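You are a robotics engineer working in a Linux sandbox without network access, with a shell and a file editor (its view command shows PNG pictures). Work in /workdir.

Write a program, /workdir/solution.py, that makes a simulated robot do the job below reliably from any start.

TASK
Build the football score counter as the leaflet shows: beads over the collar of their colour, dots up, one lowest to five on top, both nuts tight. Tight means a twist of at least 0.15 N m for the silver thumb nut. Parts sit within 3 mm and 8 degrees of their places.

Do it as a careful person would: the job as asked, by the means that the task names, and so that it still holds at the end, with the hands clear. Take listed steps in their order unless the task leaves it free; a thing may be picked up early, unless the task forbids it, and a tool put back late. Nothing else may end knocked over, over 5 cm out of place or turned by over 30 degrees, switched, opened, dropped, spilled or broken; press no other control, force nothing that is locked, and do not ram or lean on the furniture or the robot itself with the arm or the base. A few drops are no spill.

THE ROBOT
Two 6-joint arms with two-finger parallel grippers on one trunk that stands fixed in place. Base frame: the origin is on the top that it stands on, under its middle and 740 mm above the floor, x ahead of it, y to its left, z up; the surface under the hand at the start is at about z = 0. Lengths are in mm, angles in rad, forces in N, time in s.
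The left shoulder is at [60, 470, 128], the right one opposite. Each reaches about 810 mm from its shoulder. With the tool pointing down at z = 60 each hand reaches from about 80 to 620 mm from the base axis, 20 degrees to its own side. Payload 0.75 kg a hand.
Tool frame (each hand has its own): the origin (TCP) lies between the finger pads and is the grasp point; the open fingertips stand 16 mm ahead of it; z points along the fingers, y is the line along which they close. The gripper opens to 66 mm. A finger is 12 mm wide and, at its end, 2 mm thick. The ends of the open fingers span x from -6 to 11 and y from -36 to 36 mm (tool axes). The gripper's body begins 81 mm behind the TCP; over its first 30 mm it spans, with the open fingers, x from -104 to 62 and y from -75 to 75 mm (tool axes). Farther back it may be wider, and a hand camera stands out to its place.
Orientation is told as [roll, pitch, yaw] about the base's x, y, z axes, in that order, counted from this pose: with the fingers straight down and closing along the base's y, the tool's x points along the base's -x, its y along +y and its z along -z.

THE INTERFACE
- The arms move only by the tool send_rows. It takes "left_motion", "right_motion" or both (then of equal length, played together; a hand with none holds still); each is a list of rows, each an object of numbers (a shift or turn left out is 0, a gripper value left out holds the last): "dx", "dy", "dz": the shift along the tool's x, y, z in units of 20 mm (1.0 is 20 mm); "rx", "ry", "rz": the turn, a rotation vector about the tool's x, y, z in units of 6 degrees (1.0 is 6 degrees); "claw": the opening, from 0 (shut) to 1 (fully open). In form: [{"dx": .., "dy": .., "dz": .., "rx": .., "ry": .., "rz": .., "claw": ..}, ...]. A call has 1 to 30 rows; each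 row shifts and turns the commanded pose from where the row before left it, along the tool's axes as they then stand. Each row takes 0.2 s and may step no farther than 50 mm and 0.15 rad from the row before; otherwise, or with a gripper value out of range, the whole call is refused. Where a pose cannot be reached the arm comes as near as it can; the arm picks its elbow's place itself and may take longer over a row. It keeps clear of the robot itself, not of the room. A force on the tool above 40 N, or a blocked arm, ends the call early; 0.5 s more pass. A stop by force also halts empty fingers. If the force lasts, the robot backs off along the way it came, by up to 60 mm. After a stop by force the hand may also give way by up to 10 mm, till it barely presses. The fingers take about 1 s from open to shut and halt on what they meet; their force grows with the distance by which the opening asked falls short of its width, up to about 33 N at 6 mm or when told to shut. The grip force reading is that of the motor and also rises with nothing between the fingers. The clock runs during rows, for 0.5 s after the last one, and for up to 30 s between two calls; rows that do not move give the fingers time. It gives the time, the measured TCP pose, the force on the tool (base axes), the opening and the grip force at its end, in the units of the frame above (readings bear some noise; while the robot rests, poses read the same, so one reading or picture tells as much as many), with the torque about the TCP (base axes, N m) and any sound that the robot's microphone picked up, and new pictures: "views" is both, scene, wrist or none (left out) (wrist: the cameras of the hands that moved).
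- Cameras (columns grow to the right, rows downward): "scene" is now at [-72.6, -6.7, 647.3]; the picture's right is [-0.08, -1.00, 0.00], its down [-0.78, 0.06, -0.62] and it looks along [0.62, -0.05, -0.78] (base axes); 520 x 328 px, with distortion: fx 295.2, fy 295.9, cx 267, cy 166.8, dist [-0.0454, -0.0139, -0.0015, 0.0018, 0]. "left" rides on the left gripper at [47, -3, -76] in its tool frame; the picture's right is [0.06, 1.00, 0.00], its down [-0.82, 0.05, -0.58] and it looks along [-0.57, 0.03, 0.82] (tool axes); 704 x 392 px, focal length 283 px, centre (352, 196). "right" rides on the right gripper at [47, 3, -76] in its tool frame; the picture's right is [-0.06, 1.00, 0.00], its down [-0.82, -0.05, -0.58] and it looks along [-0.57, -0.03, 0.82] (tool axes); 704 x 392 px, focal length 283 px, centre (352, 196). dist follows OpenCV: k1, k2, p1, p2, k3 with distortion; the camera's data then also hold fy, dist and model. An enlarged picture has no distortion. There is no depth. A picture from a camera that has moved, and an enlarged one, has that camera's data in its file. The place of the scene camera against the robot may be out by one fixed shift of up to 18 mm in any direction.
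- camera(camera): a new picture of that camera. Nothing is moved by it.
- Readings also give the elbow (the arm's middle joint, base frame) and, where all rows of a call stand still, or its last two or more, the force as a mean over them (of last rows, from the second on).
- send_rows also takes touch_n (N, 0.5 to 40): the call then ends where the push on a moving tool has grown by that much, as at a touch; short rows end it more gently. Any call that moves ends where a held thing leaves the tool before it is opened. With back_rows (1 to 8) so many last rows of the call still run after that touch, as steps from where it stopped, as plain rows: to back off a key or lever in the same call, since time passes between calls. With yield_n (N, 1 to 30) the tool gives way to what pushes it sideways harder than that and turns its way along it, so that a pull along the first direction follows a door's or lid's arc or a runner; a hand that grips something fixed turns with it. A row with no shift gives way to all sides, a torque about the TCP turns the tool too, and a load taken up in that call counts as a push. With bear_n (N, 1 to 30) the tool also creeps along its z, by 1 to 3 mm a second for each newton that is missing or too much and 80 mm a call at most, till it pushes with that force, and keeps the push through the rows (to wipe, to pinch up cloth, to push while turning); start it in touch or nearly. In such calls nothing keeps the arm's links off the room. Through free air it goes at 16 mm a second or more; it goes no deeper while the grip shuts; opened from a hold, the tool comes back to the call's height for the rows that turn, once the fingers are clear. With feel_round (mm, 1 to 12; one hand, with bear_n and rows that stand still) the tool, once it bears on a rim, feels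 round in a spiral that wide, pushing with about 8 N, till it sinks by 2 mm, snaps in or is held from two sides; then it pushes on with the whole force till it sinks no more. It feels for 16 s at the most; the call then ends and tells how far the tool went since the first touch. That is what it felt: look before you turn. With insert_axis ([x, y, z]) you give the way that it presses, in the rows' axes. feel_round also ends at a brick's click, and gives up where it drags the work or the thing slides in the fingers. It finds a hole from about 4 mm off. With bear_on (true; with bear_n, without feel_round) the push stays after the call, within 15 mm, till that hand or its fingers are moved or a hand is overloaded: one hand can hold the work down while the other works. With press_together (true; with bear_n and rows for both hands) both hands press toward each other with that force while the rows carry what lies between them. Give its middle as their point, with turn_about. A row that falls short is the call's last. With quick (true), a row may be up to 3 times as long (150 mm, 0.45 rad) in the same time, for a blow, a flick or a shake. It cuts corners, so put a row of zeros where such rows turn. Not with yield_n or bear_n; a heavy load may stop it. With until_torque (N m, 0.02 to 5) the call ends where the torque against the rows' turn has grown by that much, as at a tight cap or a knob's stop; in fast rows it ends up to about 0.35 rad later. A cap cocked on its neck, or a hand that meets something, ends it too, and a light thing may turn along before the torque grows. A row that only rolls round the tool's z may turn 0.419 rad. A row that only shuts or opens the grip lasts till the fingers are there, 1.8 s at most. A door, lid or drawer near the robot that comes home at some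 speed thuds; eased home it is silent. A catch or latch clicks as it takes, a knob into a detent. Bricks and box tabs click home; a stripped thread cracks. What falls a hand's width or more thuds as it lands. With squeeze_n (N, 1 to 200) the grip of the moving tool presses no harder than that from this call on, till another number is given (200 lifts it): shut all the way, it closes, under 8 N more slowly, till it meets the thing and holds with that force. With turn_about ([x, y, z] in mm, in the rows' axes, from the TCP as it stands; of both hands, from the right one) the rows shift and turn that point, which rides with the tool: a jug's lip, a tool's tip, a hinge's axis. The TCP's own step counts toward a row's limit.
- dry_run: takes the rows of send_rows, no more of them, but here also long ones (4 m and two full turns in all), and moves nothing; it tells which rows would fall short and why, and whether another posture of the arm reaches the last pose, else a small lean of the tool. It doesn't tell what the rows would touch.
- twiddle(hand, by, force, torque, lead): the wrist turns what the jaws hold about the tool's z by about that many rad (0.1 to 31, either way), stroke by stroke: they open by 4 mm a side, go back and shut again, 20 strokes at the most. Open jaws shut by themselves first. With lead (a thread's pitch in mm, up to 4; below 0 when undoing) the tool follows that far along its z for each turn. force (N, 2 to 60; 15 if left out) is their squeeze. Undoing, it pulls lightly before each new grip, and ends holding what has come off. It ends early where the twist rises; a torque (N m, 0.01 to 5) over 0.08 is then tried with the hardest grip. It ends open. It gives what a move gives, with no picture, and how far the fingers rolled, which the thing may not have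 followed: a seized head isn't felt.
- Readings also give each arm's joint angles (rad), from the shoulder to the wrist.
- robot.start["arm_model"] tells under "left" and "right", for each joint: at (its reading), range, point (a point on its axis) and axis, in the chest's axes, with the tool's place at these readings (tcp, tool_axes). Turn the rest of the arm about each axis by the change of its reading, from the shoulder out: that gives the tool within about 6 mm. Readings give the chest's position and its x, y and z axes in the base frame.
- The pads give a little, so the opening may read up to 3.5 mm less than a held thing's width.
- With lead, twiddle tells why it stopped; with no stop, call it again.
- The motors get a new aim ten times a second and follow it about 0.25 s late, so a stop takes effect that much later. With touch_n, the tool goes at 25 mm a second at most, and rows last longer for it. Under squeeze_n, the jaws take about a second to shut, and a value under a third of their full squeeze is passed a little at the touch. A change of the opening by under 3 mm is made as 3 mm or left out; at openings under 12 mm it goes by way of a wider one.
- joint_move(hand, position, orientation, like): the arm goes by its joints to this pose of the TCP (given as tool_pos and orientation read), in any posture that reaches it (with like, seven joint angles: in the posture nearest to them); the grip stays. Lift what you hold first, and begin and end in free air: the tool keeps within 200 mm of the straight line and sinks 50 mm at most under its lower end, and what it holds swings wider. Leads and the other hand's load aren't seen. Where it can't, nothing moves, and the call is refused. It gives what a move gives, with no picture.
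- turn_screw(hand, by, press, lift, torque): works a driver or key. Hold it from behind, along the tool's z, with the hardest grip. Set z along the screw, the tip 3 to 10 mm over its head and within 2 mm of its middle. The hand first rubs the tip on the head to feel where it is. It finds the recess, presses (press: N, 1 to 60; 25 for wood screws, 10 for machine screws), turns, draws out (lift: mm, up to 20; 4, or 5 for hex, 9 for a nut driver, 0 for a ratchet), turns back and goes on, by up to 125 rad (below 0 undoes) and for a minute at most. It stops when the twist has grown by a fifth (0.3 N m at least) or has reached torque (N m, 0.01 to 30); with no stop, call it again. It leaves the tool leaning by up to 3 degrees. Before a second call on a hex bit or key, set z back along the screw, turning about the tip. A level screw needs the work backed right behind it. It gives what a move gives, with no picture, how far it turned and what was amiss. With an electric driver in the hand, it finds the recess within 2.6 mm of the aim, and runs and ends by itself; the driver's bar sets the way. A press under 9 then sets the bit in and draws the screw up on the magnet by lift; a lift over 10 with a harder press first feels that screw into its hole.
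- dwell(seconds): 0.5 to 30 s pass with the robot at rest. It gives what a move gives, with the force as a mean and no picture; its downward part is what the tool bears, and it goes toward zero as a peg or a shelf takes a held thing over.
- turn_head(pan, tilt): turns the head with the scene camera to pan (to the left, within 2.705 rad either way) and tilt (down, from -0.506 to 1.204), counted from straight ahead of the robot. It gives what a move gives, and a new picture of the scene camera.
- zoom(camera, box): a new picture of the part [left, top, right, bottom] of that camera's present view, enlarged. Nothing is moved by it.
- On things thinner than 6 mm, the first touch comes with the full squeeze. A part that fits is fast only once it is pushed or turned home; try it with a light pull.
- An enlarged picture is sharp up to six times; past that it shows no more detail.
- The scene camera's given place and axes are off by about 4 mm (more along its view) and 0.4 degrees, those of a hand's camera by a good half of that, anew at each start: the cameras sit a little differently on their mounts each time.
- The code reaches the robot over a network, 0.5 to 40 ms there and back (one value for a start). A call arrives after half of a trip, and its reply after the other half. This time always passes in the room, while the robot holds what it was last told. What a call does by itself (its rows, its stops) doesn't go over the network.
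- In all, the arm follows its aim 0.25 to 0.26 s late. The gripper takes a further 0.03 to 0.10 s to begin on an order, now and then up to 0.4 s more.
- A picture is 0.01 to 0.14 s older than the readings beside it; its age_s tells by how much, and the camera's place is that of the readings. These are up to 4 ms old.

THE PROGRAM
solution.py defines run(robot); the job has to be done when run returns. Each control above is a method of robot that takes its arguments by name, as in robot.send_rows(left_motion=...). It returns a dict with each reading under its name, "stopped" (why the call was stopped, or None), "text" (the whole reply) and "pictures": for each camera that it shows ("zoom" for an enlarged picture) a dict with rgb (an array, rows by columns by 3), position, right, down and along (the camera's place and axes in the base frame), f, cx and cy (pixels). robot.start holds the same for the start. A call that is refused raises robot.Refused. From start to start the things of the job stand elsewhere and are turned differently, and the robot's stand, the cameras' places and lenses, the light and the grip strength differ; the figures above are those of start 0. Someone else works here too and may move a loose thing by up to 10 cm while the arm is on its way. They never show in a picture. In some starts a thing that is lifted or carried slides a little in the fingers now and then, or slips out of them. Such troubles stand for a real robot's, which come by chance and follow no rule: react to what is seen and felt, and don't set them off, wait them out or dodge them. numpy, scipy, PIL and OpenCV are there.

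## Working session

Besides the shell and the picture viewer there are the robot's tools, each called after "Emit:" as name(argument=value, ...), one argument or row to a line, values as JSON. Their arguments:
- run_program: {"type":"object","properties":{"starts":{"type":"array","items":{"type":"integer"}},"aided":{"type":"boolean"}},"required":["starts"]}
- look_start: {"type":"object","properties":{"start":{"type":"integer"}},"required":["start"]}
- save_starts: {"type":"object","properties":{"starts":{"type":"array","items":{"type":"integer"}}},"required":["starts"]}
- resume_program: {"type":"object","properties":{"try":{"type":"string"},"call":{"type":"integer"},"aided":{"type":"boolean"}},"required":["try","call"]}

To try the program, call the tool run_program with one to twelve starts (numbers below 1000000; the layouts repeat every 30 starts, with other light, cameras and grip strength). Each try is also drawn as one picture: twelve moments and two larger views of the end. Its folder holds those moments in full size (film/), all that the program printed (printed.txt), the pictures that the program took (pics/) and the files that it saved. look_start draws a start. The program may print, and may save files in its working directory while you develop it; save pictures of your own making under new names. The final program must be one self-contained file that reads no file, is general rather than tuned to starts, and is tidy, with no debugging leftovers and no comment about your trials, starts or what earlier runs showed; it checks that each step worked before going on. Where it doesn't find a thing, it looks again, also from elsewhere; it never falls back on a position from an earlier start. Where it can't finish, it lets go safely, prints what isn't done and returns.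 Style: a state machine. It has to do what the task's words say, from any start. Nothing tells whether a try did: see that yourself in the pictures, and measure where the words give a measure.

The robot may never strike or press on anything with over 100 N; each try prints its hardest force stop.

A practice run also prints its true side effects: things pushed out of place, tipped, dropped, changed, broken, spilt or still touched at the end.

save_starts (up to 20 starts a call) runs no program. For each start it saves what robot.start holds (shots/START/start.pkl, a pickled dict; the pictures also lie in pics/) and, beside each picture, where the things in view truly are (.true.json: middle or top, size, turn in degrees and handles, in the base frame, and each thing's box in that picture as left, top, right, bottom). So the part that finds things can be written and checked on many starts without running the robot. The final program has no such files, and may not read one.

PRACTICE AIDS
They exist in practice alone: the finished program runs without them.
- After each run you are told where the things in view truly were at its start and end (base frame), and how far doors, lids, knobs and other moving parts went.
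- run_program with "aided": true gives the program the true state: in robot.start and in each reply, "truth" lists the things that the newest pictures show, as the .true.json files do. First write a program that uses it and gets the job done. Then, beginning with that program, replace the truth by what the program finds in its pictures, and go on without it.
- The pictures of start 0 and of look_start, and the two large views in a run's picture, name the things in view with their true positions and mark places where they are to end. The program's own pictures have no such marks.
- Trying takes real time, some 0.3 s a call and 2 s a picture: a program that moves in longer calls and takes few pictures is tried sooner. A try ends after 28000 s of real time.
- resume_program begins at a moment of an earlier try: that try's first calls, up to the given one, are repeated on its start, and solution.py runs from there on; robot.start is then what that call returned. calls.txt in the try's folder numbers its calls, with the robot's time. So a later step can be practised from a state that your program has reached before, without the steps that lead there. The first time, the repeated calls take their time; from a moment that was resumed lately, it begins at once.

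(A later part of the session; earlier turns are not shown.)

```bash
cd /workdir && cat src/k_job.py
```

```text
# ---------------------------------------------------------------- the job

MOST_SETBACKS = 12    # in any one step


class State(enum.Enum):
    """The states of the job; each is handled by the method of Job that has its name."""

    LOOK_AROUND, CALIBRATE, SURVEY, SHIFT_FOOT, FIND_PART, CHOOSE_GRASP, PICK = range(7)
    LAY_DOWN, AIM, THREAD, START_NUT, REACH_NUT, RUN_DOWN, TIGHTEN, RECOVER, GIVE_UP, END = range(7, 17)


class Job:
    def __init__(self, robot):
        readings = {key: value for key, value in robot.start.items() if key != "pictures"}
        self.arms = [Arm(robot, name, readings) for name in ("left", "right")]
        self.head, self.room = Head(robot), Room(self.arms)
        self.view, self.calibrated = None, False
        self.arm, self.plan = self.arms[0], None    # the arm at work, and what it is to do
        self.unchecked, self.released = None, False    # a part that was taken up, and whether it was put on
        self.origin = None    # how to put that part back where it was taken
        self.nut, self.strokes, self.tight = None, 0, []
        self.setbacks, self.misses = 0, 0
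        self.passed = collections.deque(maxlen=6)    # places at which the wanted part was lately sought in vain

    def run(self):
        state, why = State.LOOK_AROUND, "it does not get on"
        while state is not State.END:
            log(round(self.arm.readings["time_s"]), state.name)  # DEV
            try:
                state = getattr(self, state.name.lower())()
            except (Trouble, self.arm.robot.Refused) as trouble:
                log("TROUBLE", round(self.arm.readings["time_s"]), state.name, self.wanted(), trouble)  # DEV
                self.setbacks, why = self.setbacks + 1, trouble
                state = State.END if state is State.GIVE_UP else State.RECOVER
            if self.setbacks > MOST_SETBACKS and state in (State.RECOVER, State.FIND_PART, State.SHIFT_FOOT):
                state = State.GIVE_UP
        left = self.left_to_do()
        print(f"Not done ({why}): {', '.join(left)}." if left else "The counter is built and both nuts are tight.")

    # ---- what is to be done

    def wanted(self):
        """The part that the leaflet asks for next."""
        colour = min(RODS, key=self.room.stacks.get)
        if self.room.stacks[colour] < 5:
            return Part(colour, None, self.room.stacks[colour] + 1)
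        return Part("nut" if self.room.barred else "bar", None)

    def left_to_do(self):
        beads = [f"{colour} bead {dots}" for dots in range(1, 6) for colour in RODS if dots > self.room.stacks[colour]]
        nuts = [f"a tight nut on the {colour} rod" for colour in RODS if colour not in self.tight]
        return beads + ["the end bar"] * (not self.room.barred) + nuts

    def step_done(self):
        self.setbacks, self.misses, self.unchecked = 0, 0, None
        self.passed.clear()
        for arm in self.arms:
            arm.failed = []

    # ---- looking

    def see_foot(self, leeway):
        """Parks the arms and views the table. Gives an enlarged picture of the foot, and its pose in that."""
        for arm in self.arms:
            park(self.room, arm)
        self.head.turn((0.0, 0.25, -0.25)[self.misses % 3])
        self.view = self.head.top_view()
        for guess in (lambda: self.room.foot, lambda: self.view.foot_guess(self.room.stacks)):
            guess = guess()
            if guess is not None:
                picture = self.head.look(guess[:3, 3] + 85 * UP, 230)
                fit = fit_foot(picture, self.room.foot_shape, guess, [12, 12, leeway, 0.01, 0.01, 0.1])
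                log("  scene foot", gap(guess, fit.pose)[:3], gap(guess, fit.pose)[3:] / RAD, np.array([fit.found(g)[0] for g in ("tip", "rod", "box", "collar")]))  # DEV
                if min(fit.found("box")[0], fit.found("collar")[0]) > 0.5:
                    return picture, fit.pose
        self.misses += 1
        raise Trouble("the foot is not to be seen")

    def viewpoints(self):
        """Views of the table, each with the means to enlarge it: the head's, then the hands' from several places."""
        yield self.view, self.head.look
        behind = self.room.foot[:3, 3] + 110 * unit(self.room.foot[:3, 3])
        for self.arm in sorted(self.arms, key=lambda arm: norm(behind - arm.linkage.shoulder)):
            side = np.sign(self.arm.linkage.shoulder[1])
            for target in (behind, (200, 60 * side, 0), (380, 300 * side, 0)):
                postures = view_postures(self.arm, np.array(target, float), self.room.blocks(self.arm), 340)
                if len(postures):
                    costs = strain(self.arm, postures) - 0.03 * self.arm.linkage.tool(postures)[:, 2, 3]
                    travel(self.arm, postures[costs.argmin()], self.room.blocks(self.arm), opening=FULL_OPENING)
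                    yield TopView([self.arm.look()]), self.arm.look
            park(self.room, self.arm)

    def look_around(self):
        """Finds the foot and what stands about, well enough for the arms to come near."""
        self.room.foot = None
        _, foot = self.see_foot(15)
        self.head.shift[2] -= foot[2, 3]
        self.room.foot, self.view = standing(*foot[:2, 3], yaw_of(foot)), self.head.top_view()
        self.room.take_in(self.view)
        return State.CALIBRATE

    def calibrate(self):
        """Learns the faults of the arms and of all cameras by looking at the foot from many sides."""
        room, sightings, first = self.room, [], self.room.foot
        for arm in self.arms:
            arm.faults = FAULTS_MEAN.copy()
        for self.arm in self.arms:
            arm = self.arm
            blocks = room.blocks(arm) + [post(room.rod(colour), 25, 0, ROD_TOP + 15) for colour in RODS]
            distance = 260 + 12 * (self.setbacks % 3)
            for posture in varied(view_postures(arm, room.foot[:3, 3] + 70 * UP, blocks, distance), 5):
                with contextlib.suppress(Blocked):
                    travel(arm, posture, blocks, 28)
                    picture = arm.look()
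                    guess = aim_at_collars(picture, room.foot)
                    fit = fit_foot(picture, room.foot_shape, guess, [20, 20, 20, 0.05, 0.05, 0.1])
                    log("  view", arm.name, fit.quality())  # DEV
                    if fit.quality() > 0.45:
                        sightings.append(Sighting(arm, picture, fit))
                        room.foot, off = solve_faults(self.arms, sightings, room.foot)
            if sum(sighting.arm is arm for sighting in sightings) < max(4 - self.setbacks // 3, 1) or off.max() > 4:
                raise Trouble(f"the {arm.name} hand's camera does not show the foot as expected")
            park(room, arm)
        picture = self.head.look(first[:3, 3] + 85 * UP, 230)
        fit = fit_foot(picture, room.foot_shape, first, [12, 12, 3, 0.01, 0.01, 0.1])
        if fit.quality() < 0.5 or norm(gap(first, fit.pose)[:2]) > 3:
            raise Trouble("the foot has been moved")
        self.head.shift += apply(room.foot, FOOT_HEIGHT * UP) - apply(fit.pose, FOOT_HEIGHT * UP)
        log("  off", off, "shift", self.head.shift, "foot", room.foot[:2, 3], yaw_of(room.foot) / RAD)  # DEV
        for arm in self.arms:
            arm.linkage.limits[:, 0] = arm.faults[0] - SWIVEL, arm.faults[0] + SWIVEL
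        self.calibrated = True
        self.step_done()
        return State.SURVEY

    def survey(self):
        """Looks the table over, checks the last step, and decides what comes next."""
        room = self.room
        room.part = None
        picture, foot = self.see_foot(1.5)
        seen = standing(*apply(foot, FOOT_HEIGHT * UP)[:2], yaw_of(foot))
        if norm(gap(room.foot, seen) * [1, 1, 0, 0, 0, 80]) > 2.5:
            room.foot = seen
        room.take_in(self.view)
        log("  at", room.foot[:2, 3], yaw_of(room.foot) / RAD, "over", overreach(room, room.foot))  # DEV
        if self.arm.part:
            return State.AIM
        self.check(picture, foot)
        if not self.left_to_do():
            return State.END
        untouched = not any(room.stacks.values()) and not self.setbacks
        if (untouched and overreach(room, room.foot) > 0) or not can_finish(room):
            return State.SHIFT_FOOT
        return State.REACH_NUT if len(room.nuts) > len(self.tight) else State.FIND_PART

    def check(self, picture, foot):
        """Takes note of whether the part last taken up sits on the counter."""
        room, kind = self.room, self.unchecked and self.unchecked.kind
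        if kind in RODS:
            shows = next_bead_shows(room, picture, foot, kind)
            if self.released if shows is None else shows:
                room.stacks[kind] += 1
                self.step_done()
        elif kind == "bar":
            room.barred = seat_error(self.head, self.unchecked, foot @ pose(None, SEATED_BAR * UP)) < 10
            if room.barred:
                self.step_done()
        elif kind == "nut":
            seats = {colour: foot @ pose(None, RODS[colour] + SEATED_NUT * UP) for colour in RODS}
            room.nuts = [c for c in RODS if c in self.tight or seat_error(self.head, Part("nut", None), seats[c]) < 12]

    def find_part(self):
        """Seeks the wanted part, from one viewpoint after another."""
        wanted = self.wanted()
        for view, look in self.viewpoints():
            self.room.part = search(self.room, view, look, wanted, self.passed, self.misses % 2)
            if self.room.part:
                straightened(self.room.part)
                self.room.take_in(self.view)
                park(self.room, self.arm)
                return State.CHOOSE_GRASP
        self.misses, self.setbacks = self.misses + 1, self.setbacks + 2
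        self.passed.clear()
        raise Trouble(f"{wanted} is not to be seen")

    # ---- taking parts

    def choose_grasp(self):
        """Takes the part so that it can be put on, or else so that it can be laid down better.
        Where it cannot be handed across, the foot is to come to the arm that can take it."""
        room, part = self.room, self.room.part
        options = grasps(room, part, self.arms)
        self.plan = direct_grasp(room, part, options)
        if options and not self.plan:
            self.plan, able = relay_grasp(room, part, options), able_arms(room, part.kind)
            if all(option.arm not in able for option in options) and not room.barred and self.setbacks % 3 < 2:
                if not (self.plan and best_laying(room, self.plan.arm, part, self.plan.hold)[1]):
                    room.wish = options[0].arm, RODS.get(part.kind, np.zeros(3))
                    return State.SHIFT_FOOT
        if not self.plan:
            self.passed.append(part.centre)
            raise Trouble(f"{part} cannot be taken where it lies")
        if self.plan.arm is not self.arm:
            park(room, self.arm)
        self.arm = self.plan.arm
        log("  plan", room.part, room.part.centre, "tilt", room.part.tilt / RAD, self.arm.name, "cost", self.plan.cost, "hold", self.plan.hold[:3, 3], self.plan.hold[:3, 2] / RAD)  # DEV
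        return State.PICK

    def pick(self):
        """Comes down on the part, looking twice on the way, grips it and lifts it."""
        room, arm, part, tool = self.room, self.arm, self.room.part, self.plan.tool
        planned, dots, posture = part.pose, part.dots, arm.linkage.posture(tool)
        arm.failed.append(posture)
        hover = arm.linkage.posture(backed(tool, HOVER))
        travel(arm, hover, room.blocks(arm), opening=part.width + SPARE, then=[posture])
        for reach, back in ((18, 16), (6, 0)):
            if not look_closely(arm, part, reach) or part.dots not in (dots, self.wanted().dots):
                self.passed.append(planned[:3, 3])
                raise Trouble(f"{self.wanted()} is not where it was seen")
            straightened(part)
            if back and (norm(part.centre - planned[:3, 3]) > 12 or angle(part.pose[:3, 2], planned[:3, 2]) > 0.25
                         or part.dots != dots) and self.setbacks < 6:
                self.setbacks += 1
                arm.failed.pop()
                return State.CHOOSE_GRASP
            tool = nearest_turn(round_about(part.pose, self.plan.hold, 360 if part.round else 2), tool)
            arm.way_out = backed(tool, HOVER)
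            arm.glide(backed(tool, back), 60 if back else 30)
        miss = gap(arm.tool, tool)[:3]  # DEV
        arm.trim(tool)
        log("  miss", miss, gap(arm.tool, tool)[:3])  # DEV
        arm.grip(0)
        if not arm.holds(part):
            raise Trouble(f"the fingers have missed {part}")
        arm.part, arm.hold, arm.way_out = part, inv(arm.tool) @ part.pose, moved(arm.tool, LIFT * UP)
        room.part, self.unchecked, self.released = None, part, False
        self.origin = self.plan._replace(tool=moved(arm.tool, 2 * UP))
        arm.glide(arm.way_out)
        arm.way_out = None
        regauge(arm)
        arm.failed.pop()
        return State.AIM

    def lay_down(self):
        """Lays the held part on a bare spot, from where it can be taken better, or else back where it was."""
        room, arm = self.room, self.arm
        self.setbacks += 1
        laying = best_laying(room, arm, arm.part, arm.hold)[0] or self.origin
        log("  lay", arm.part, laying.tool[:3, 3], "tilt", angle((laying.tool @ arm.hold)[:3, 2], UP) / RAD, "tool", angle(laying.tool[:3, 2], -UP) / RAD, laying.cost)  # DEV
        posture, above = arm.linkage.posture([laying.tool, moved(laying.tool, LIFT * UP)])
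        arm.failed.append(posture)
        travel(arm, above, room.blocks(arm), then=[posture])
        arm.way_out = moved(laying.tool, LIFT * UP)
        arm.glide(laying.tool, 35)
        arm.trim(laying.tool)
        arm.let_go(arm.part.width + SPARE)
        arm.glide(backed(laying.tool, HOVER))
        arm.way_out, self.unchecked = None, None
        arm.failed.pop()
        rise(room, arm)
        return State.SURVEY

    # ---- putting parts on

    def aim(self):
        """Carries the held part over its rod, where it measures both anew."""
        room, arm, part = self.room, self.arm, self.arm.part
        fitting = best_fitting(room, arm, part, arm.hold) if part.dots == self.wanted().dots else None
        if not fitting or len(arm.failed) % 4 == 3:
            return State.LAY_DOWN
        posture, colours = arm.linkage.posture(fitting.tool), [fitting.colour] if part.round else list(RODS)
        arm.failed.append(posture)
        rise(room, arm)
        sights = sight_postures(room, arm, colours, posture)[self.setbacks % 3::3]
        for sight, least in zip(sights, (0.5, 0.45, 0.3)):
            travel(arm, sight, room.blocks(arm))
            regauge(arm)
            picture = arm.look()
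            arm.cover(picture, part=True)
            if sight_foot(room, picture, colours, least):
                break
        else:
            raise Trouble("the rod is not where it was seen")
        arm.failed.pop()
        if not best_fitting(room, arm, part, arm.hold):
            return State.LAY_DOWN
        self.plan = cheapest([fitting_on(room, arm, part, fitting.colour, arm.hold, posture)])
        if not self.plan:
            raise Trouble(f"{part} has slid in the fingers")
        arm.failed.append(posture)
        log("  fit", self.plan.colour, "cost", self.plan.cost, "lowest", self.plan.lowest, arm.linkage.posture(self.plan.tool))  # DEV
        travel(arm, arm.linkage.posture(self.over(ROD_TOP + 14)), room.blocks(arm), 12,
               then=arm.linkage.posture([self.over(self.plan.lowest)]))
        arm.way_out = self.over(ROD_TOP + 14)
        arm.glide(self.over(ROD_TOP + 3), 30)
        miss = (arm.tool @ arm.hold - self.plan.tool @ arm.hold)[:2, 3]
        log("  over", miss)  # DEV
        if part.kind not in RODS or norm(miss) > 1.2:
            arm.settle(self.over(ROD_TOP + 3), apply(arm.hold, -part.half[2] * UP), 0.8 if part.kind in RODS else 0.5)
        return State.START_NUT if part.kind == "nut" else State.THREAD

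    def over(self, level):
        """The tool's pose that has the underside of the held part at this height on its rod."""
        return moved(self.plan.tool, UP * (level - ROD_TOP))

    def thread(self):
        """Slides a bead down its rod, or the bar onto the rods' shoulders, and lets go."""
        arm, part = self.arm, self.arm.part
        levels = (ROD_TOP - 14, SHOULDER - 14, self.plan.lowest + 1) if part.round else (ROD_TOP - 11, SHOULDER - 1)
        for level in levels:
            arm.glide(self.over(level), 25 if level > SHOULDER - 20 else 50)
            if underside(arm) > level + 2.5:
                arm.trim(self.over(level))
            log("  down", level, (arm.tool @ arm.hold - self.over(level) @ arm.hold)[:3, 3], arm.read("wrist_force"))  # DEV
            if underside(arm) > level + (6 if part.round else 4.5):
                raise Trouble(f"{part} does not go down")
        if not arm.holds(part):
            raise Trouble(f"{part} has left the fingers")
        arm.let_go(part.width + 10)
        self.released = True
        arm.glide(self.over(ROD_TOP + 22), 90)
        arm.way_out = None
        return State.SURVEY

    def start_nut(self):
        """Sets the nut on the thread and gives it a first turn."""
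        room, arm = self.room, self.arm
        arm.glide(self.over(ROD_TOP - 4), 10)
        if underside(arm) > ROD_TOP + 0.4:
            arm.trim(self.over(ROD_TOP - 4))
        if underside(arm) > ROD_TOP + 0.4 + 0.3 * self.setbacks:
            raise Trouble("the nut does not find the thread")
        log("  set", (arm.tool @ arm.hold - self.over(ROD_TOP) @ arm.hold)[:3, 3], arm.read("wrist_force"))  # DEV
        arm.roll(roll_range(room, arm, arm.tool)[1] - arm.posture[5], 0.18)
        log("  turned", (arm.tool @ arm.hold - self.over(ROD_TOP) @ arm.hold)[:3, 3], arm.read("wrist_force"))  # DEV
        self.nut, self.strokes = arm.part, 0
        self.nut.pose, arm.part, arm.way_out = arm.tool @ arm.hold, None, moved(arm.tool, 25 * UP)
        room.nuts.append(self.plan.colour)
        return State.RUN_DOWN

    def reach_nut(self):
        """Brings an open hand round a nut that is on its rod but not yet tight."""
        room, colour = self.room, next(c for c in self.room.nuts if c not in self.tight)
        self.nut, self.strokes = Part("nut", pose(None, room.rod(colour, SEATED_NUT + 4))), 0
        plans = {arm: fitting_on(room, arm, self.nut, colour, plain_hold(self.nut)) for arm in self.arms}
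        self.arm = arm = min(plans, key=lambda a: plans[a].cost)
        self.plan = plans[arm]
        if not np.isfinite(self.plan.cost):
            raise Trouble("the nut is out of reach")
        travel(arm, arm.linkage.posture(self.over(ROD_TOP + 14)), room.blocks(arm), opening=50)
        if not look_closely(arm, self.nut, 12):
            raise Trouble("the nut is not where it was seen")
        arm.way_out = arm.tool
        arm.glide(nearest_turn(round_about(pose(None, self.nut.centre), plain_hold(self.nut), 360), arm.tool), 25)
        return State.RUN_DOWN

    def run_down(self):
        """One stroke with a light grip; it ends early where the nut meets the bar."""
        room, arm = self.room, self.arm
        first, last = roll_range(room, arm, arm.tool)
        grip_nut(room, arm, self.plan.colour, self.nut, first, 10)
        self.strokes += last - first
        if self.strokes > 90:
            raise Trouble("the nut does not run down")
        stopped = arm.roll(last - arm.posture[5], 0.18, until_torque=0.08)
        log("  stroke to", arm.posture[5], stopped, arm.read("torque"))  # DEV
        arm.way_out = moved(arm.tool, 25 * UP)
        return State.TIGHTEN if stopped or self.strokes > 55 else State.RUN_DOWN

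    def tighten(self):
        """Turns the nut with the full grip till the twist shows that it is tight."""
        room, arm, colour = self.room, self.arm, self.plan.colour
        first, last = roll_range(room, arm, arm.tool)
        for press in (8, 13):
            grip_nut(room, arm, colour, self.nut, np.clip(arm.posture[5] - 0.3, first, last - 1.0), 200)
            twist = twist_home(arm, press) if self.nut.centre[2] < SEATED_NUT + 3 else 0.0
            if twist < 0.14:
                return State.RUN_DOWN
            if twist > TIGHT - 0.06:
                break
        if twist < 0.22:
            raise Trouble("the nut cannot be made tight")
        arm.synced = False
        arm.let_go(44)
        self.tight.append(colour)
        self.step_done()
        arm.glide(arm.way_out)
        arm.way_out = None
        return State.SURVEY

    def shift_foot(self):
        """Takes the foot by a rod, and slides it to where the hands can stand over both rods."""
        room = self.room
        self.setbacks += 1
        plan, room.wish = best_shift(room), None
        if not plan:
            if self.wanted().kind in RODS or can_finish(room):
                return State.FIND_PART
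            raise Trouble("the foot cannot be brought within reach")
        self.arm, arm, held = plan.arm, plan.arm, inv(room.foot) @ plan.tool
        log("  shift", plan.by[:2], gap(room.foot, dragged(room.foot, plan.colour, plan.by))[[0, 1, 5]], arm.name, plan.colour, plan.tool[:3, 3], "lean", angle(plan.tool[:3, 2], -UP) / RAD, plan.cost)  # DEV
        arm.failed.append(arm.linkage.posture(plan.tool))
        travel(arm, arm.linkage.posture(backed(plan.tool, HOVER)), room.blocks(arm), opening=36, then=arm.failed[-1:])
        fit = fit_foot(arm.look(), room.foot_shape, room.foot, [4, 4, 1, 0.004, 0.004, 0.04])
        log("  foot by", gap(room.foot, fit.pose), fit.found())  # DEV
        if fit.quality() < 0.4:
            raise Trouble("the foot is not where it was seen")
        room.foot = standing(*fit.pose[:2, 3], yaw_of(fit.pose))
        tool = room.foot @ held
        arm.way_out = backed(tool, HOVER)
        arm.glide(tool, 40)
        arm.trim(tool)
        arm.grip(0)
        if abs(arm.opening - 2 * ROD_RADIUS + 1) > 4:
            raise Trouble("the fingers have missed the rod")
        try:
            arm.glide(moved(tool, 3 * UP), 15)
            arm.glide(moved(tool, plan.by + 3 * UP), 25)
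            arm.trim(moved(tool, plan.by + 3 * UP))
            arm.glide(moved(tool, plan.by), 15)
        finally:
            log("  dragged", gap(tool, arm.tool)[:3], arm.read("wrist_force"))  # DEV
            room.foot, arm.way_out = dragged(room.foot, plan.colour, gap(tool, arm.tool)[:3]), backed(arm.tool, HOVER)
        arm.synced = False
        arm.let_go(36)
        arm.glide(arm.way_out)
        arm.way_out = None
        arm.failed.pop()
        rise(room, arm)
        return State.SURVEY

    # ---- when something has gone wrong

    def recover(self):
        """Frees the hand, so that the table can be looked over anew."""
        arm, way_out = self.arm, self.arm.way_out
        arm.synced = False
        arm.sync()
        if arm.part and not arm.holds(arm.part):
            arm.part = None
        if not arm.part:
            arm.let_go(max(arm.opening, 46))
        arm.way_out = None
        if way_out is not None:
            arm.glide(way_out, 40)
        rise(self.room, arm)
        return State.SURVEY if self.calibrated else State.LOOK_AROUND

    def give_up(self):
        """Lays down what is held, and takes the hands away."""
        for step in [self.recover, self.lay_down] * 4:
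            with contextlib.suppress(Trouble, self.arm.robot.Refused):
                if self.arm.part or step == self.recover:
                    step()
        for arm in self.arms:
            park(self.room, arm)
        return State.END


def run(robot):
    Job(robot).run()
```

```bash
cd /workdir && cat src/g_parts.py src/h_survey.py
```

```text
# ---------------------------------------------------------------- finding the loose parts

LEEWAY = [8, 8, 8, 0.3, 0.3, 0.3]
FLIP = pose(spin(0, np.pi))
GOOD_FIT = 0.33


def directions(count):
    """Unit vectors spread evenly over the sphere, the first one straight up."""
    z = np.linspace(1, -1, count)
    a = np.arange(count) * np.pi * (3 - 5 ** 0.5)
    return np.stack([np.sqrt(1 - z * z) * np.cos(a), np.sqrt(1 - z * z) * np.sin(a), z], 1)


def turns_near(turn, cone, count=160):
    """The orientation `turn`, leant every way by up to `cone`."""
    return [turn @ swing(UP, axis) for axis in directions(count) if axis[2] >= np.cos(cone) - 1e-9]


def seek(picture, shape, centre, turns, reach, pitch, keep):
    """The few poses whose edges match the picture best, among these orientations and shifts across the view."""
    sight = centre - picture.eye
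    steps = np.arange(-(reach // pitch), reach // pitch + 1) * pitch
    shifts = np.array([(u, v, 0) for u in steps for v in steps if np.hypot(u, v) <= reach]) @ swing(UP, sight).T
    blur = max(1, round(0.6 * pitch * picture.f / norm(sight)))
    poses, found = np.tile(np.eye(4), (len(shifts), 1, 1)), []
    poses[:, :3, 3] = centre + shifts
    for turn in turns:
        poses[:, :3, :3] = turn
        scores = score_poses(picture, shape(-sight @ turn), poses, blur)
        found.append((scores.max(), poses[scores.argmax()].copy()))
    return [where for _, where in sorted(found, key=lambda f: -f[0])[:keep]]


def read_dots(picture, where):
    """For one to five dots: how well the bead's face agrees, and the turn at which the first dot lies.
    Also tells whether the whole face is in sight."""
    out = around(120)
    ring = np.array([radius * out + BEAD_HEIGHT / 2 * UP for radius in DOT_RING + np.array([-1.2, 0, 1.2])])
    pixels = picture.project(apply(where, ring))
    light, a, b = np.moveaxis(picture.sample(pixels), -1, 0)
    shown = picture.shows(pixels).all(0)
    white = ndimage.white_tophat((light - np.hypot(a, b)).mean(0), 17, mode="wrap")
    white = np.clip(white / max(0.8 * white.max(), 20), 0, 1)
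    angles = np.arctan2(out[:, 1], out[:, 0])
    agreement, turns = [], []
    for dots in range(1, 6):
        apart = np.abs((angles - angles[:, None] + np.pi / dots) % (2 * np.pi / dots) - np.pi / dots)
        pattern = np.clip((0.25 - apart) / 0.15 + 0.5, 0, 1) * shown
        match = 2 * pattern @ white / ((pattern ** 2).sum(1) + (white ** 2) @ shown + 1e-6)
        agreement.append(match.max())
        turns.append(angles[match.argmax()])
    return np.array(agreement), np.array(turns), shown.all()


class Part:
    """A loose part. Its kind is "red" or "blue" (a bead), "nut" or "bar"."""

    def __init__(self, kind, where, dots=0):
        self.kind, self.pose, self.dots = kind, where, dots
        self.round = kind != "bar"
        self.half = {"bar": BAR_HALF, "nut": np.array([NUT_RADIUS, NUT_RADIUS, NUT_HEIGHT / 2])}.get(
            kind, np.array([BEAD_RADIUS, BEAD_RADIUS, BEAD_HEIGHT / 2]))
        self.on_edge = kind == "bar" and where is not None and abs(where[2, 1]) > 0.7
        self.width = 2 * self.half[2 if self.on_edge else 1]    # between the fingers

    def __str__(self):
        return {"bar": "the end bar", "nut": "a thumb nut"}.get(self.kind, f"the {self.kind} bead {self.dots}")

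    @property
    def centre(self):
        return self.pose[:3, 3]

    @property
    def tilt(self):
        return angle(self.pose[:3, 2], UP)

    def block(self):
        return Block(self.pose, self.half, self.round)

    def points(self):
        """Points on its surface, in its own frame."""
        if not self.round:
            return box_points(-self.half, self.half, 8)
        rings = [(NUT_RADIUS, self.half[2]), (NUT_RADIUS, NUT_NECK), (BOSS_RADIUS, -self.half[2])]
        rings = rings if self.kind == "nut" else [(BEAD_RADIUS - 0.5, z * self.half[2]) for z in (-1, 1)]
        return np.concatenate([radius * around(16) + level * UP for radius, level in rings])

    def shape(self, eye):
        if self.kind in RODS:
            return bead_shape(eye, self.kind)
        return nut_shape(eye) if self.round else bar_shape(eye)

    def locate(self, picture, guess, reach, cone):
        """Seeks the part within `reach` mm and a turn by `cone` of a guessed pose. Tells how well it fits."""
        scale = picture.f / norm(guess[:3, 3] - picture.eye)
        turns = turns_near(guess[:3, :3], cone)
        if not self.round:
            yaws = np.arange(-min(cone, 0.35), min(cone, 0.35) + 1e-6, 5 * RAD)
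            turns = [turn @ spin(2, yaw) for yaw in yaws for turn in turns_near(guess[:3, :3], cone, 60)]
        near, pitch = max(3.0, 0.5 * scale), max(1.0 if self.round else 2.0, reach / 16)
        keep = 20 if cone > 2 else 6
        fit = max((fit_shape(picture, self.shape, start, LEEWAY, [max(2 * pitch * scale, 4), max(scale, 3), near])
                   for start in seek(picture, self.shape, guess[:3, 3], turns, reach, pitch, keep)), key=Fit.quality)
        if self.kind in RODS:
            fit = self.read(picture, fit.pose, near)
        elif self.round and scale > 4:
            fit = max((fit_shape(picture, functools.partial(nut_shape, ribs=True), fit.pose @ pose(spin(2, a * RAD)),
                                 LEEWAY, [1.5 * near, 3, 3]) for a in np.arange(0, 15, 3.75)), key=Fit.quality)
        elif not self.round:
            fit = fit_shape(picture, self.shape, fit.pose, LEEWAY, [3])
        self.pose = fit.pose
        return fit.quality()

    def read(self, picture, where, near):
        """Fits a bead with its dots. Learns its number from them, or from a bare face which side they are on."""
        side = unit(picture.eye - where[:3, 3]) @ where[:3, 2]
        facing = where if side > 0 else where @ FLIP
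        agreement, angles, whole = read_dots(picture, facing)
        best = int(agreement.argmax())
        if self.dots and agreement[self.dots - 1] > agreement[best] - 0.1:
            best = self.dots - 1
        if agreement[best] >= 0.7 and abs(side) > 0.25:
            fit = fit_shape(picture, functools.partial(bead_shape, colour=self.kind, dots=best + 1),
                            facing @ pose(spin(2, angles[best])), LEEWAY, [2 * near, near, 3])
            if min(fit.found("dots")[0], fit.found("hole")[0]) > 0.45:    # not a glint or a printed figure
                agreement, _, whole = read_dots(picture, fit.pose)
                if agreement[best] > max(0.85, np.delete(agreement, best).max() + 0.1) and (whole or not self.dots):
                    self.dots = best + 1
                return fit
        elif whole and abs(side) > 0.6 and agreement.max() < 0.4:
            where, self.dots = facing @ FLIP, self.dots * (side < 0)
        return fit_shape(picture, self.shape, where, LEEWAY, [near, 3])

# ---------------------------------------------------------------- surveying the table

CELL, BOARD_TOP = 1.5, 8.0
TABLE = np.dstack(np.meshgrid(np.arange(690, -30, -CELL), np.arange(660, -660, -CELL), [BOARD_TOP], indexing="ij"))
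SLAT_HALF, SLAT_PLACES = np.array([20.0, 4.0, 4.0]), [(66, -40, 8), (66, 40, 8)]
LEAFLET_LEAN, LEAFLET_LENGTH = 27 * RAD, 300.0


def disc(radius):
    size = 2 * round(radius / CELL) + 1
    return cv2.getStructuringElement(cv2.MORPH_ELLIPSE, (size, size))


def opened(mask, radius):
    return cv2.morphologyEx(mask.astype(np.uint8), cv2.MORPH_OPEN, disc(radius)) > 0


def share_round(mask, radius):
    """For each cell, the share of a disc round it that the mask fills."""
    kernel = disc(radius).astype(np.float32)
    return cv2.filter2D(mask.astype(np.float32), -1, kernel / kernel.sum())


def depth_in(mask):
    """For each cell, how far (mm) it lies within the mask."""
    return cv2.distanceTransform(mask.astype(np.uint8), cv2.DIST_L2, 5).clip(max=999) * CELL


def at_points(cells, points):
    """The values of the cells under these points of the table."""
    index = np.rint((TABLE[0, 0, :2] - points[..., :2]) / CELL).astype(int).clip(0, np.array(cells.shape) - 1)
    return cells[index[..., 0], index[..., 1]]


def patches(mask, least):
    """The points of each patch of a mask that covers at least so many square mm, the largest first."""
    _, labels, stats, _ = cv2.connectedComponentsWithStats(mask.astype(np.uint8))
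    return [TABLE[labels == k] for k in np.argsort(-stats[:, 4]) if k and stats[k, 4] * CELL ** 2 >= least]


def large(mask, least):
    """The patches of a mask that cover at least so many square mm."""
    _, labels, stats, _ = cv2.connectedComponentsWithStats(mask.astype(np.uint8))
    return mask & (stats[labels, 4] * CELL ** 2 >= least)


def rectangle(points):
    """The frame of the smallest rectangle round level points, with x along its longer side, and its half sides."""
    middle, size, turn = cv2.minAreaRect(points[:, :2].astype(np.float32))
    return standing(*middle, turn * RAD + np.pi / 2 * (size[0] < size[1])), np.sort(size)[::-1] / 2


def peaks(score, least, apart, most):
    """The points of the table at which a score is highest, so many mm from one another."""
    score, found = score.copy(), []
    while score.max() >= least and len(found) < most:
        row, column = np.unravel_index(score.argmax(), score.shape)
        found.append(TABLE[row, column])
        cv2.circle(score, (int(column), int(row)), round(apart / CELL), 0, -1)
    return found


class Clutter(Block):
    """Whatever lies on the cells of a mask, up to a height."""

    def __init__(self, mask, height):
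        super().__init__(pose(None, [300, 0, height / 2]), [400, 700, height / 2])
        self.height, self.aside = height, depth_in(~mask) - depth_in(mask)

    def distance(self, points):
        return outside(np.stack([at_points(self.aside, points), points[:, 2] - self.height]))


class TopView(Picture):
    """The table as if seen from straight above, made of pictures from one place and sorted by colour."""

    def __init__(self, pictures):
        rgb, self.seen = np.zeros(TABLE.shape, np.uint8), np.zeros(TABLE.shape[:2], bool)
        for picture in pictures:
            pixels = picture.project(TABLE)
            shown = picture.shows(pixels, 1)
            rgb[shown] = picture.sample(pixels, picture.rgb)[shown]
            self.seen |= shown
        eye = pictures[0].eye
        cy, cx = (TABLE[0, 0] - eye)[:2] / CELL + 0.5
        super().__init__({"rgb": rgb, "f": (eye[2] - BOARD_TOP) / CELL, "cx": cx, "cy": cy, "position": eye,
                          "right": -Y_AXIS, "down": -X_AXIS, "along": -UP})
        r, g, b = np.moveaxis(np.log(cv2.GaussianBlur(rgb.astype(np.float32), (0, 0), 0.8) + 8), -1, 0)
        tones = np.dstack([r - g, b - g, g])
        shown = tones[self.seen]
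        greenness = -shown[:, 0] - shown[:, 1]
        green = np.median(shown[greenness >= np.percentile(greenness, 85)], 0)
        green = np.median(shown[np.linalg.norm((shown - green)[:, :2], axis=1) < 0.1], 0)
        red, blue, light = np.moveaxis(tones - green, -1, 0)
        self.foreign = self.seen & (blue + 0.25 * red > 0.06)
        self.colours = {"red": self.seen & (red > 0.6), "blue": self.seen & (blue - 0.5 * red > 0.35)}
        self.coloured = self.colours["red"] | self.colours["blue"]
        self.dark = self.foreign & ~self.coloured & (light < -0.33)
        self.wood = self.seen & ~self.foreign & ~self.coloured & (red > 0.17)
        self.cloth = self.seen & ~self.foreign & (red < 0.12)
        self.table = self.hull(TABLE[opened(self.cloth | self.wood, 12)][::7], 6)

    def holds(self, mask, points):
        """Whether the mask lies where these points of the room are seen."""
        return self.sample(self.project(points), mask.astype(np.uint8))

    def foot_guess(self, stacks):
        """The pose at which the foot's colours match best, or None."""
        solid = self.dark | self.coloured
        likely = (share_round(solid, 40) > 0.5) & (share_round(self.dark, 60) > 0.1)
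        for mask in self.colours.values():
            likely &= share_round(mask, 60) > 0.015
        places = TABLE[::2, ::2][likely[::2, ::2]] * [1, 1, 0]
        inner, rim = footprint(20)
        marks = [(solid, 0.9 * inner + UP * FOOT_HEIGHT), (~self.dark, 1.25 * rim)]
        for colour, count in stacks.items():
            pile = [(PILE_BASE + k * BEAD_HEIGHT) * UP + 9 * out for k in range(1, count + 1) for out in around(3)]
            marks.append((self.colours[colour], RODS[colour] + np.array([*(17 * around(12) + UP * COLLAR_TOP), *pile])))
        yaws = np.arange(0, 360, 5) * RAD
        scores = [sum(self.holds(mask, places[:, None] + points @ spin(2, yaw).T).mean(1) for mask, points in marks)
                  for yaw in (yaws if len(places) else ())]
        if not scores or np.max(scores) < 2.6:
            return None
        turn, place = np.unravel_index(np.argmax(scores), np.shape(scores))
        return standing(*places[place, :2], yaws[turn])

    def boards(self):
        """The boards, and the two slats that one of them carries if they are in sight."""
        frames = [rectangle(points) for points in patches(opened(self.wood, 9), 12000)
                  if abs(points[:, 1].mean()) < 520]
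        blocks = [box_between(frame, np.r_[-half, 0], np.r_[half, BOARD_TOP]) for frame, half in frames]
        edges = Edges()
        for place, side in itertools.product(SLAT_PLACES, (-1, 1)):
            middle = place + side * SLAT_HALF[1] * Y_AXIS + 4 * UP
            edges.line(middle - 16 * X_AXIS, middle + 16 * X_AXIS, side * Y_AXIS, 8, ANY, "slat")
        ends = [frame @ pose(spin(2, side * np.pi / 2)) for frame, _ in frames for side in (-1, 1)]
        self.hidden = depth_in(self.wood) < 3
        scores = score_poses(self, edges.done(), ends, 2) if ends else [0]
        if np.max(scores) > 0.25:
            end = ends[np.argmax(scores)]
            blocks += [Block(end @ pose(None, place), SLAT_HALF + [2, 2, 4]) for place in SLAT_PLACES]
        return blocks

    def leaflet(self):
        """The leaflet, which leans back from the line where it stands, as a list of one block or none."""
        for points in patches(opened(self.foreign & (TABLE[..., 0] > 300) & (np.abs(TABLE[..., 1]) < 480), 20), 8000):
            y = np.unique(points[:, 1])
            x = np.array([points[points[:, 1] == value, 0].min() for value in y])
            lines = [np.polyfit(y[k:k + 100], x[k:k + 100], 1) for k in range(0, len(y) - 100, 10)]
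            on = max((np.abs(np.polyval(line, y) - x) < 3 for line in lines), key=np.sum, default=y < y)
            if on.sum() * CELL > 250:
                line, middle = np.polyfit(y[on], x[on], 1), (y[on].min() + y[on].max()) / 2
                frame = standing(np.polyval(line, middle), middle, -np.arctan(line[0])) @ pose(spin(1, LEAFLET_LEAN))
                half = np.ptp(y[on]) / 2 + 15
                return [box_between(frame, (-3, -half, 0), (12, half, LEAFLET_LENGTH))]
        return []

    def guesses(self, kind, free):
        """Poses at which a part of this kind may lie, going by the cells that `free` marks."""
        plain = self.foreign & ~self.coloured & free
        if kind == "bar":
            frames = [rectangle(points) for mask in (self.dark, plain)
                      for points in patches(opened(mask & free, 9), 1500)]
            return [pose(frame[:3, :3], self.at_height(self.project(frame[:3, 3] + UP * BOARD_TOP), 14))
                    for frame, half in frames if 30 < half[0] < 85 and half[1] < 40]
        if kind == "nut":
            inner, outer = share_round(plain, 12), share_round(self.foreign & ~self.coloured, 24)
            score = (inner - 0.3 * share_round(self.dark & free, 12)) / share_round(free, 12).clip(0.6)
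            score -= (4 * outer - inner) / 3
        else:
            score = share_round(self.colours[kind] & free, 15) / share_round(free, 15).clip(0.6)
        return [pose(None, self.at_height(self.project(point), 14))
                for point in peaks(cv2.GaussianBlur(score, (0, 0), 2), 0.4, 27, 9)]


class Head:
    """The scene camera, turned to the table. `shift` is how far it is found to be from its given place."""

    def __init__(self, robot):
        self.robot, self.shift, self.pan, self.shot = robot, np.zeros(3), None, None

    def turn(self, pan):
        if pan != self.pan:
            self.robot.turn_head(pan=pan, tilt=1.0)
        self.pan = pan

    def placed(self, shot):
        picture = Picture(shot)
        picture.pose = shifted(picture.pose, self.shift)
        return picture

    def zoom(self, box):
        return self.placed(self.robot.zoom(camera="scene", box=[float(v) for v in box])["pictures"]["zoom"])

    def look(self, at, span):
        return self.zoom(zoom_box(self.shot, apply(inv(shot_pose(self.shot)), at - self.shift), span))

    def top_view(self):
        self.shot = self.robot.camera(camera="scene")["pictures"]["scene"]
        whole = self.placed(self.shot)
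        corners = [whole.size * (left, top) for top in (0.27, 0.58) for left in (0.06, 0.335, 0.61)]
        return TopView([whole] + [self.zoom(np.r_[corner, corner + whole.size / 3]) for corner in corners])
```

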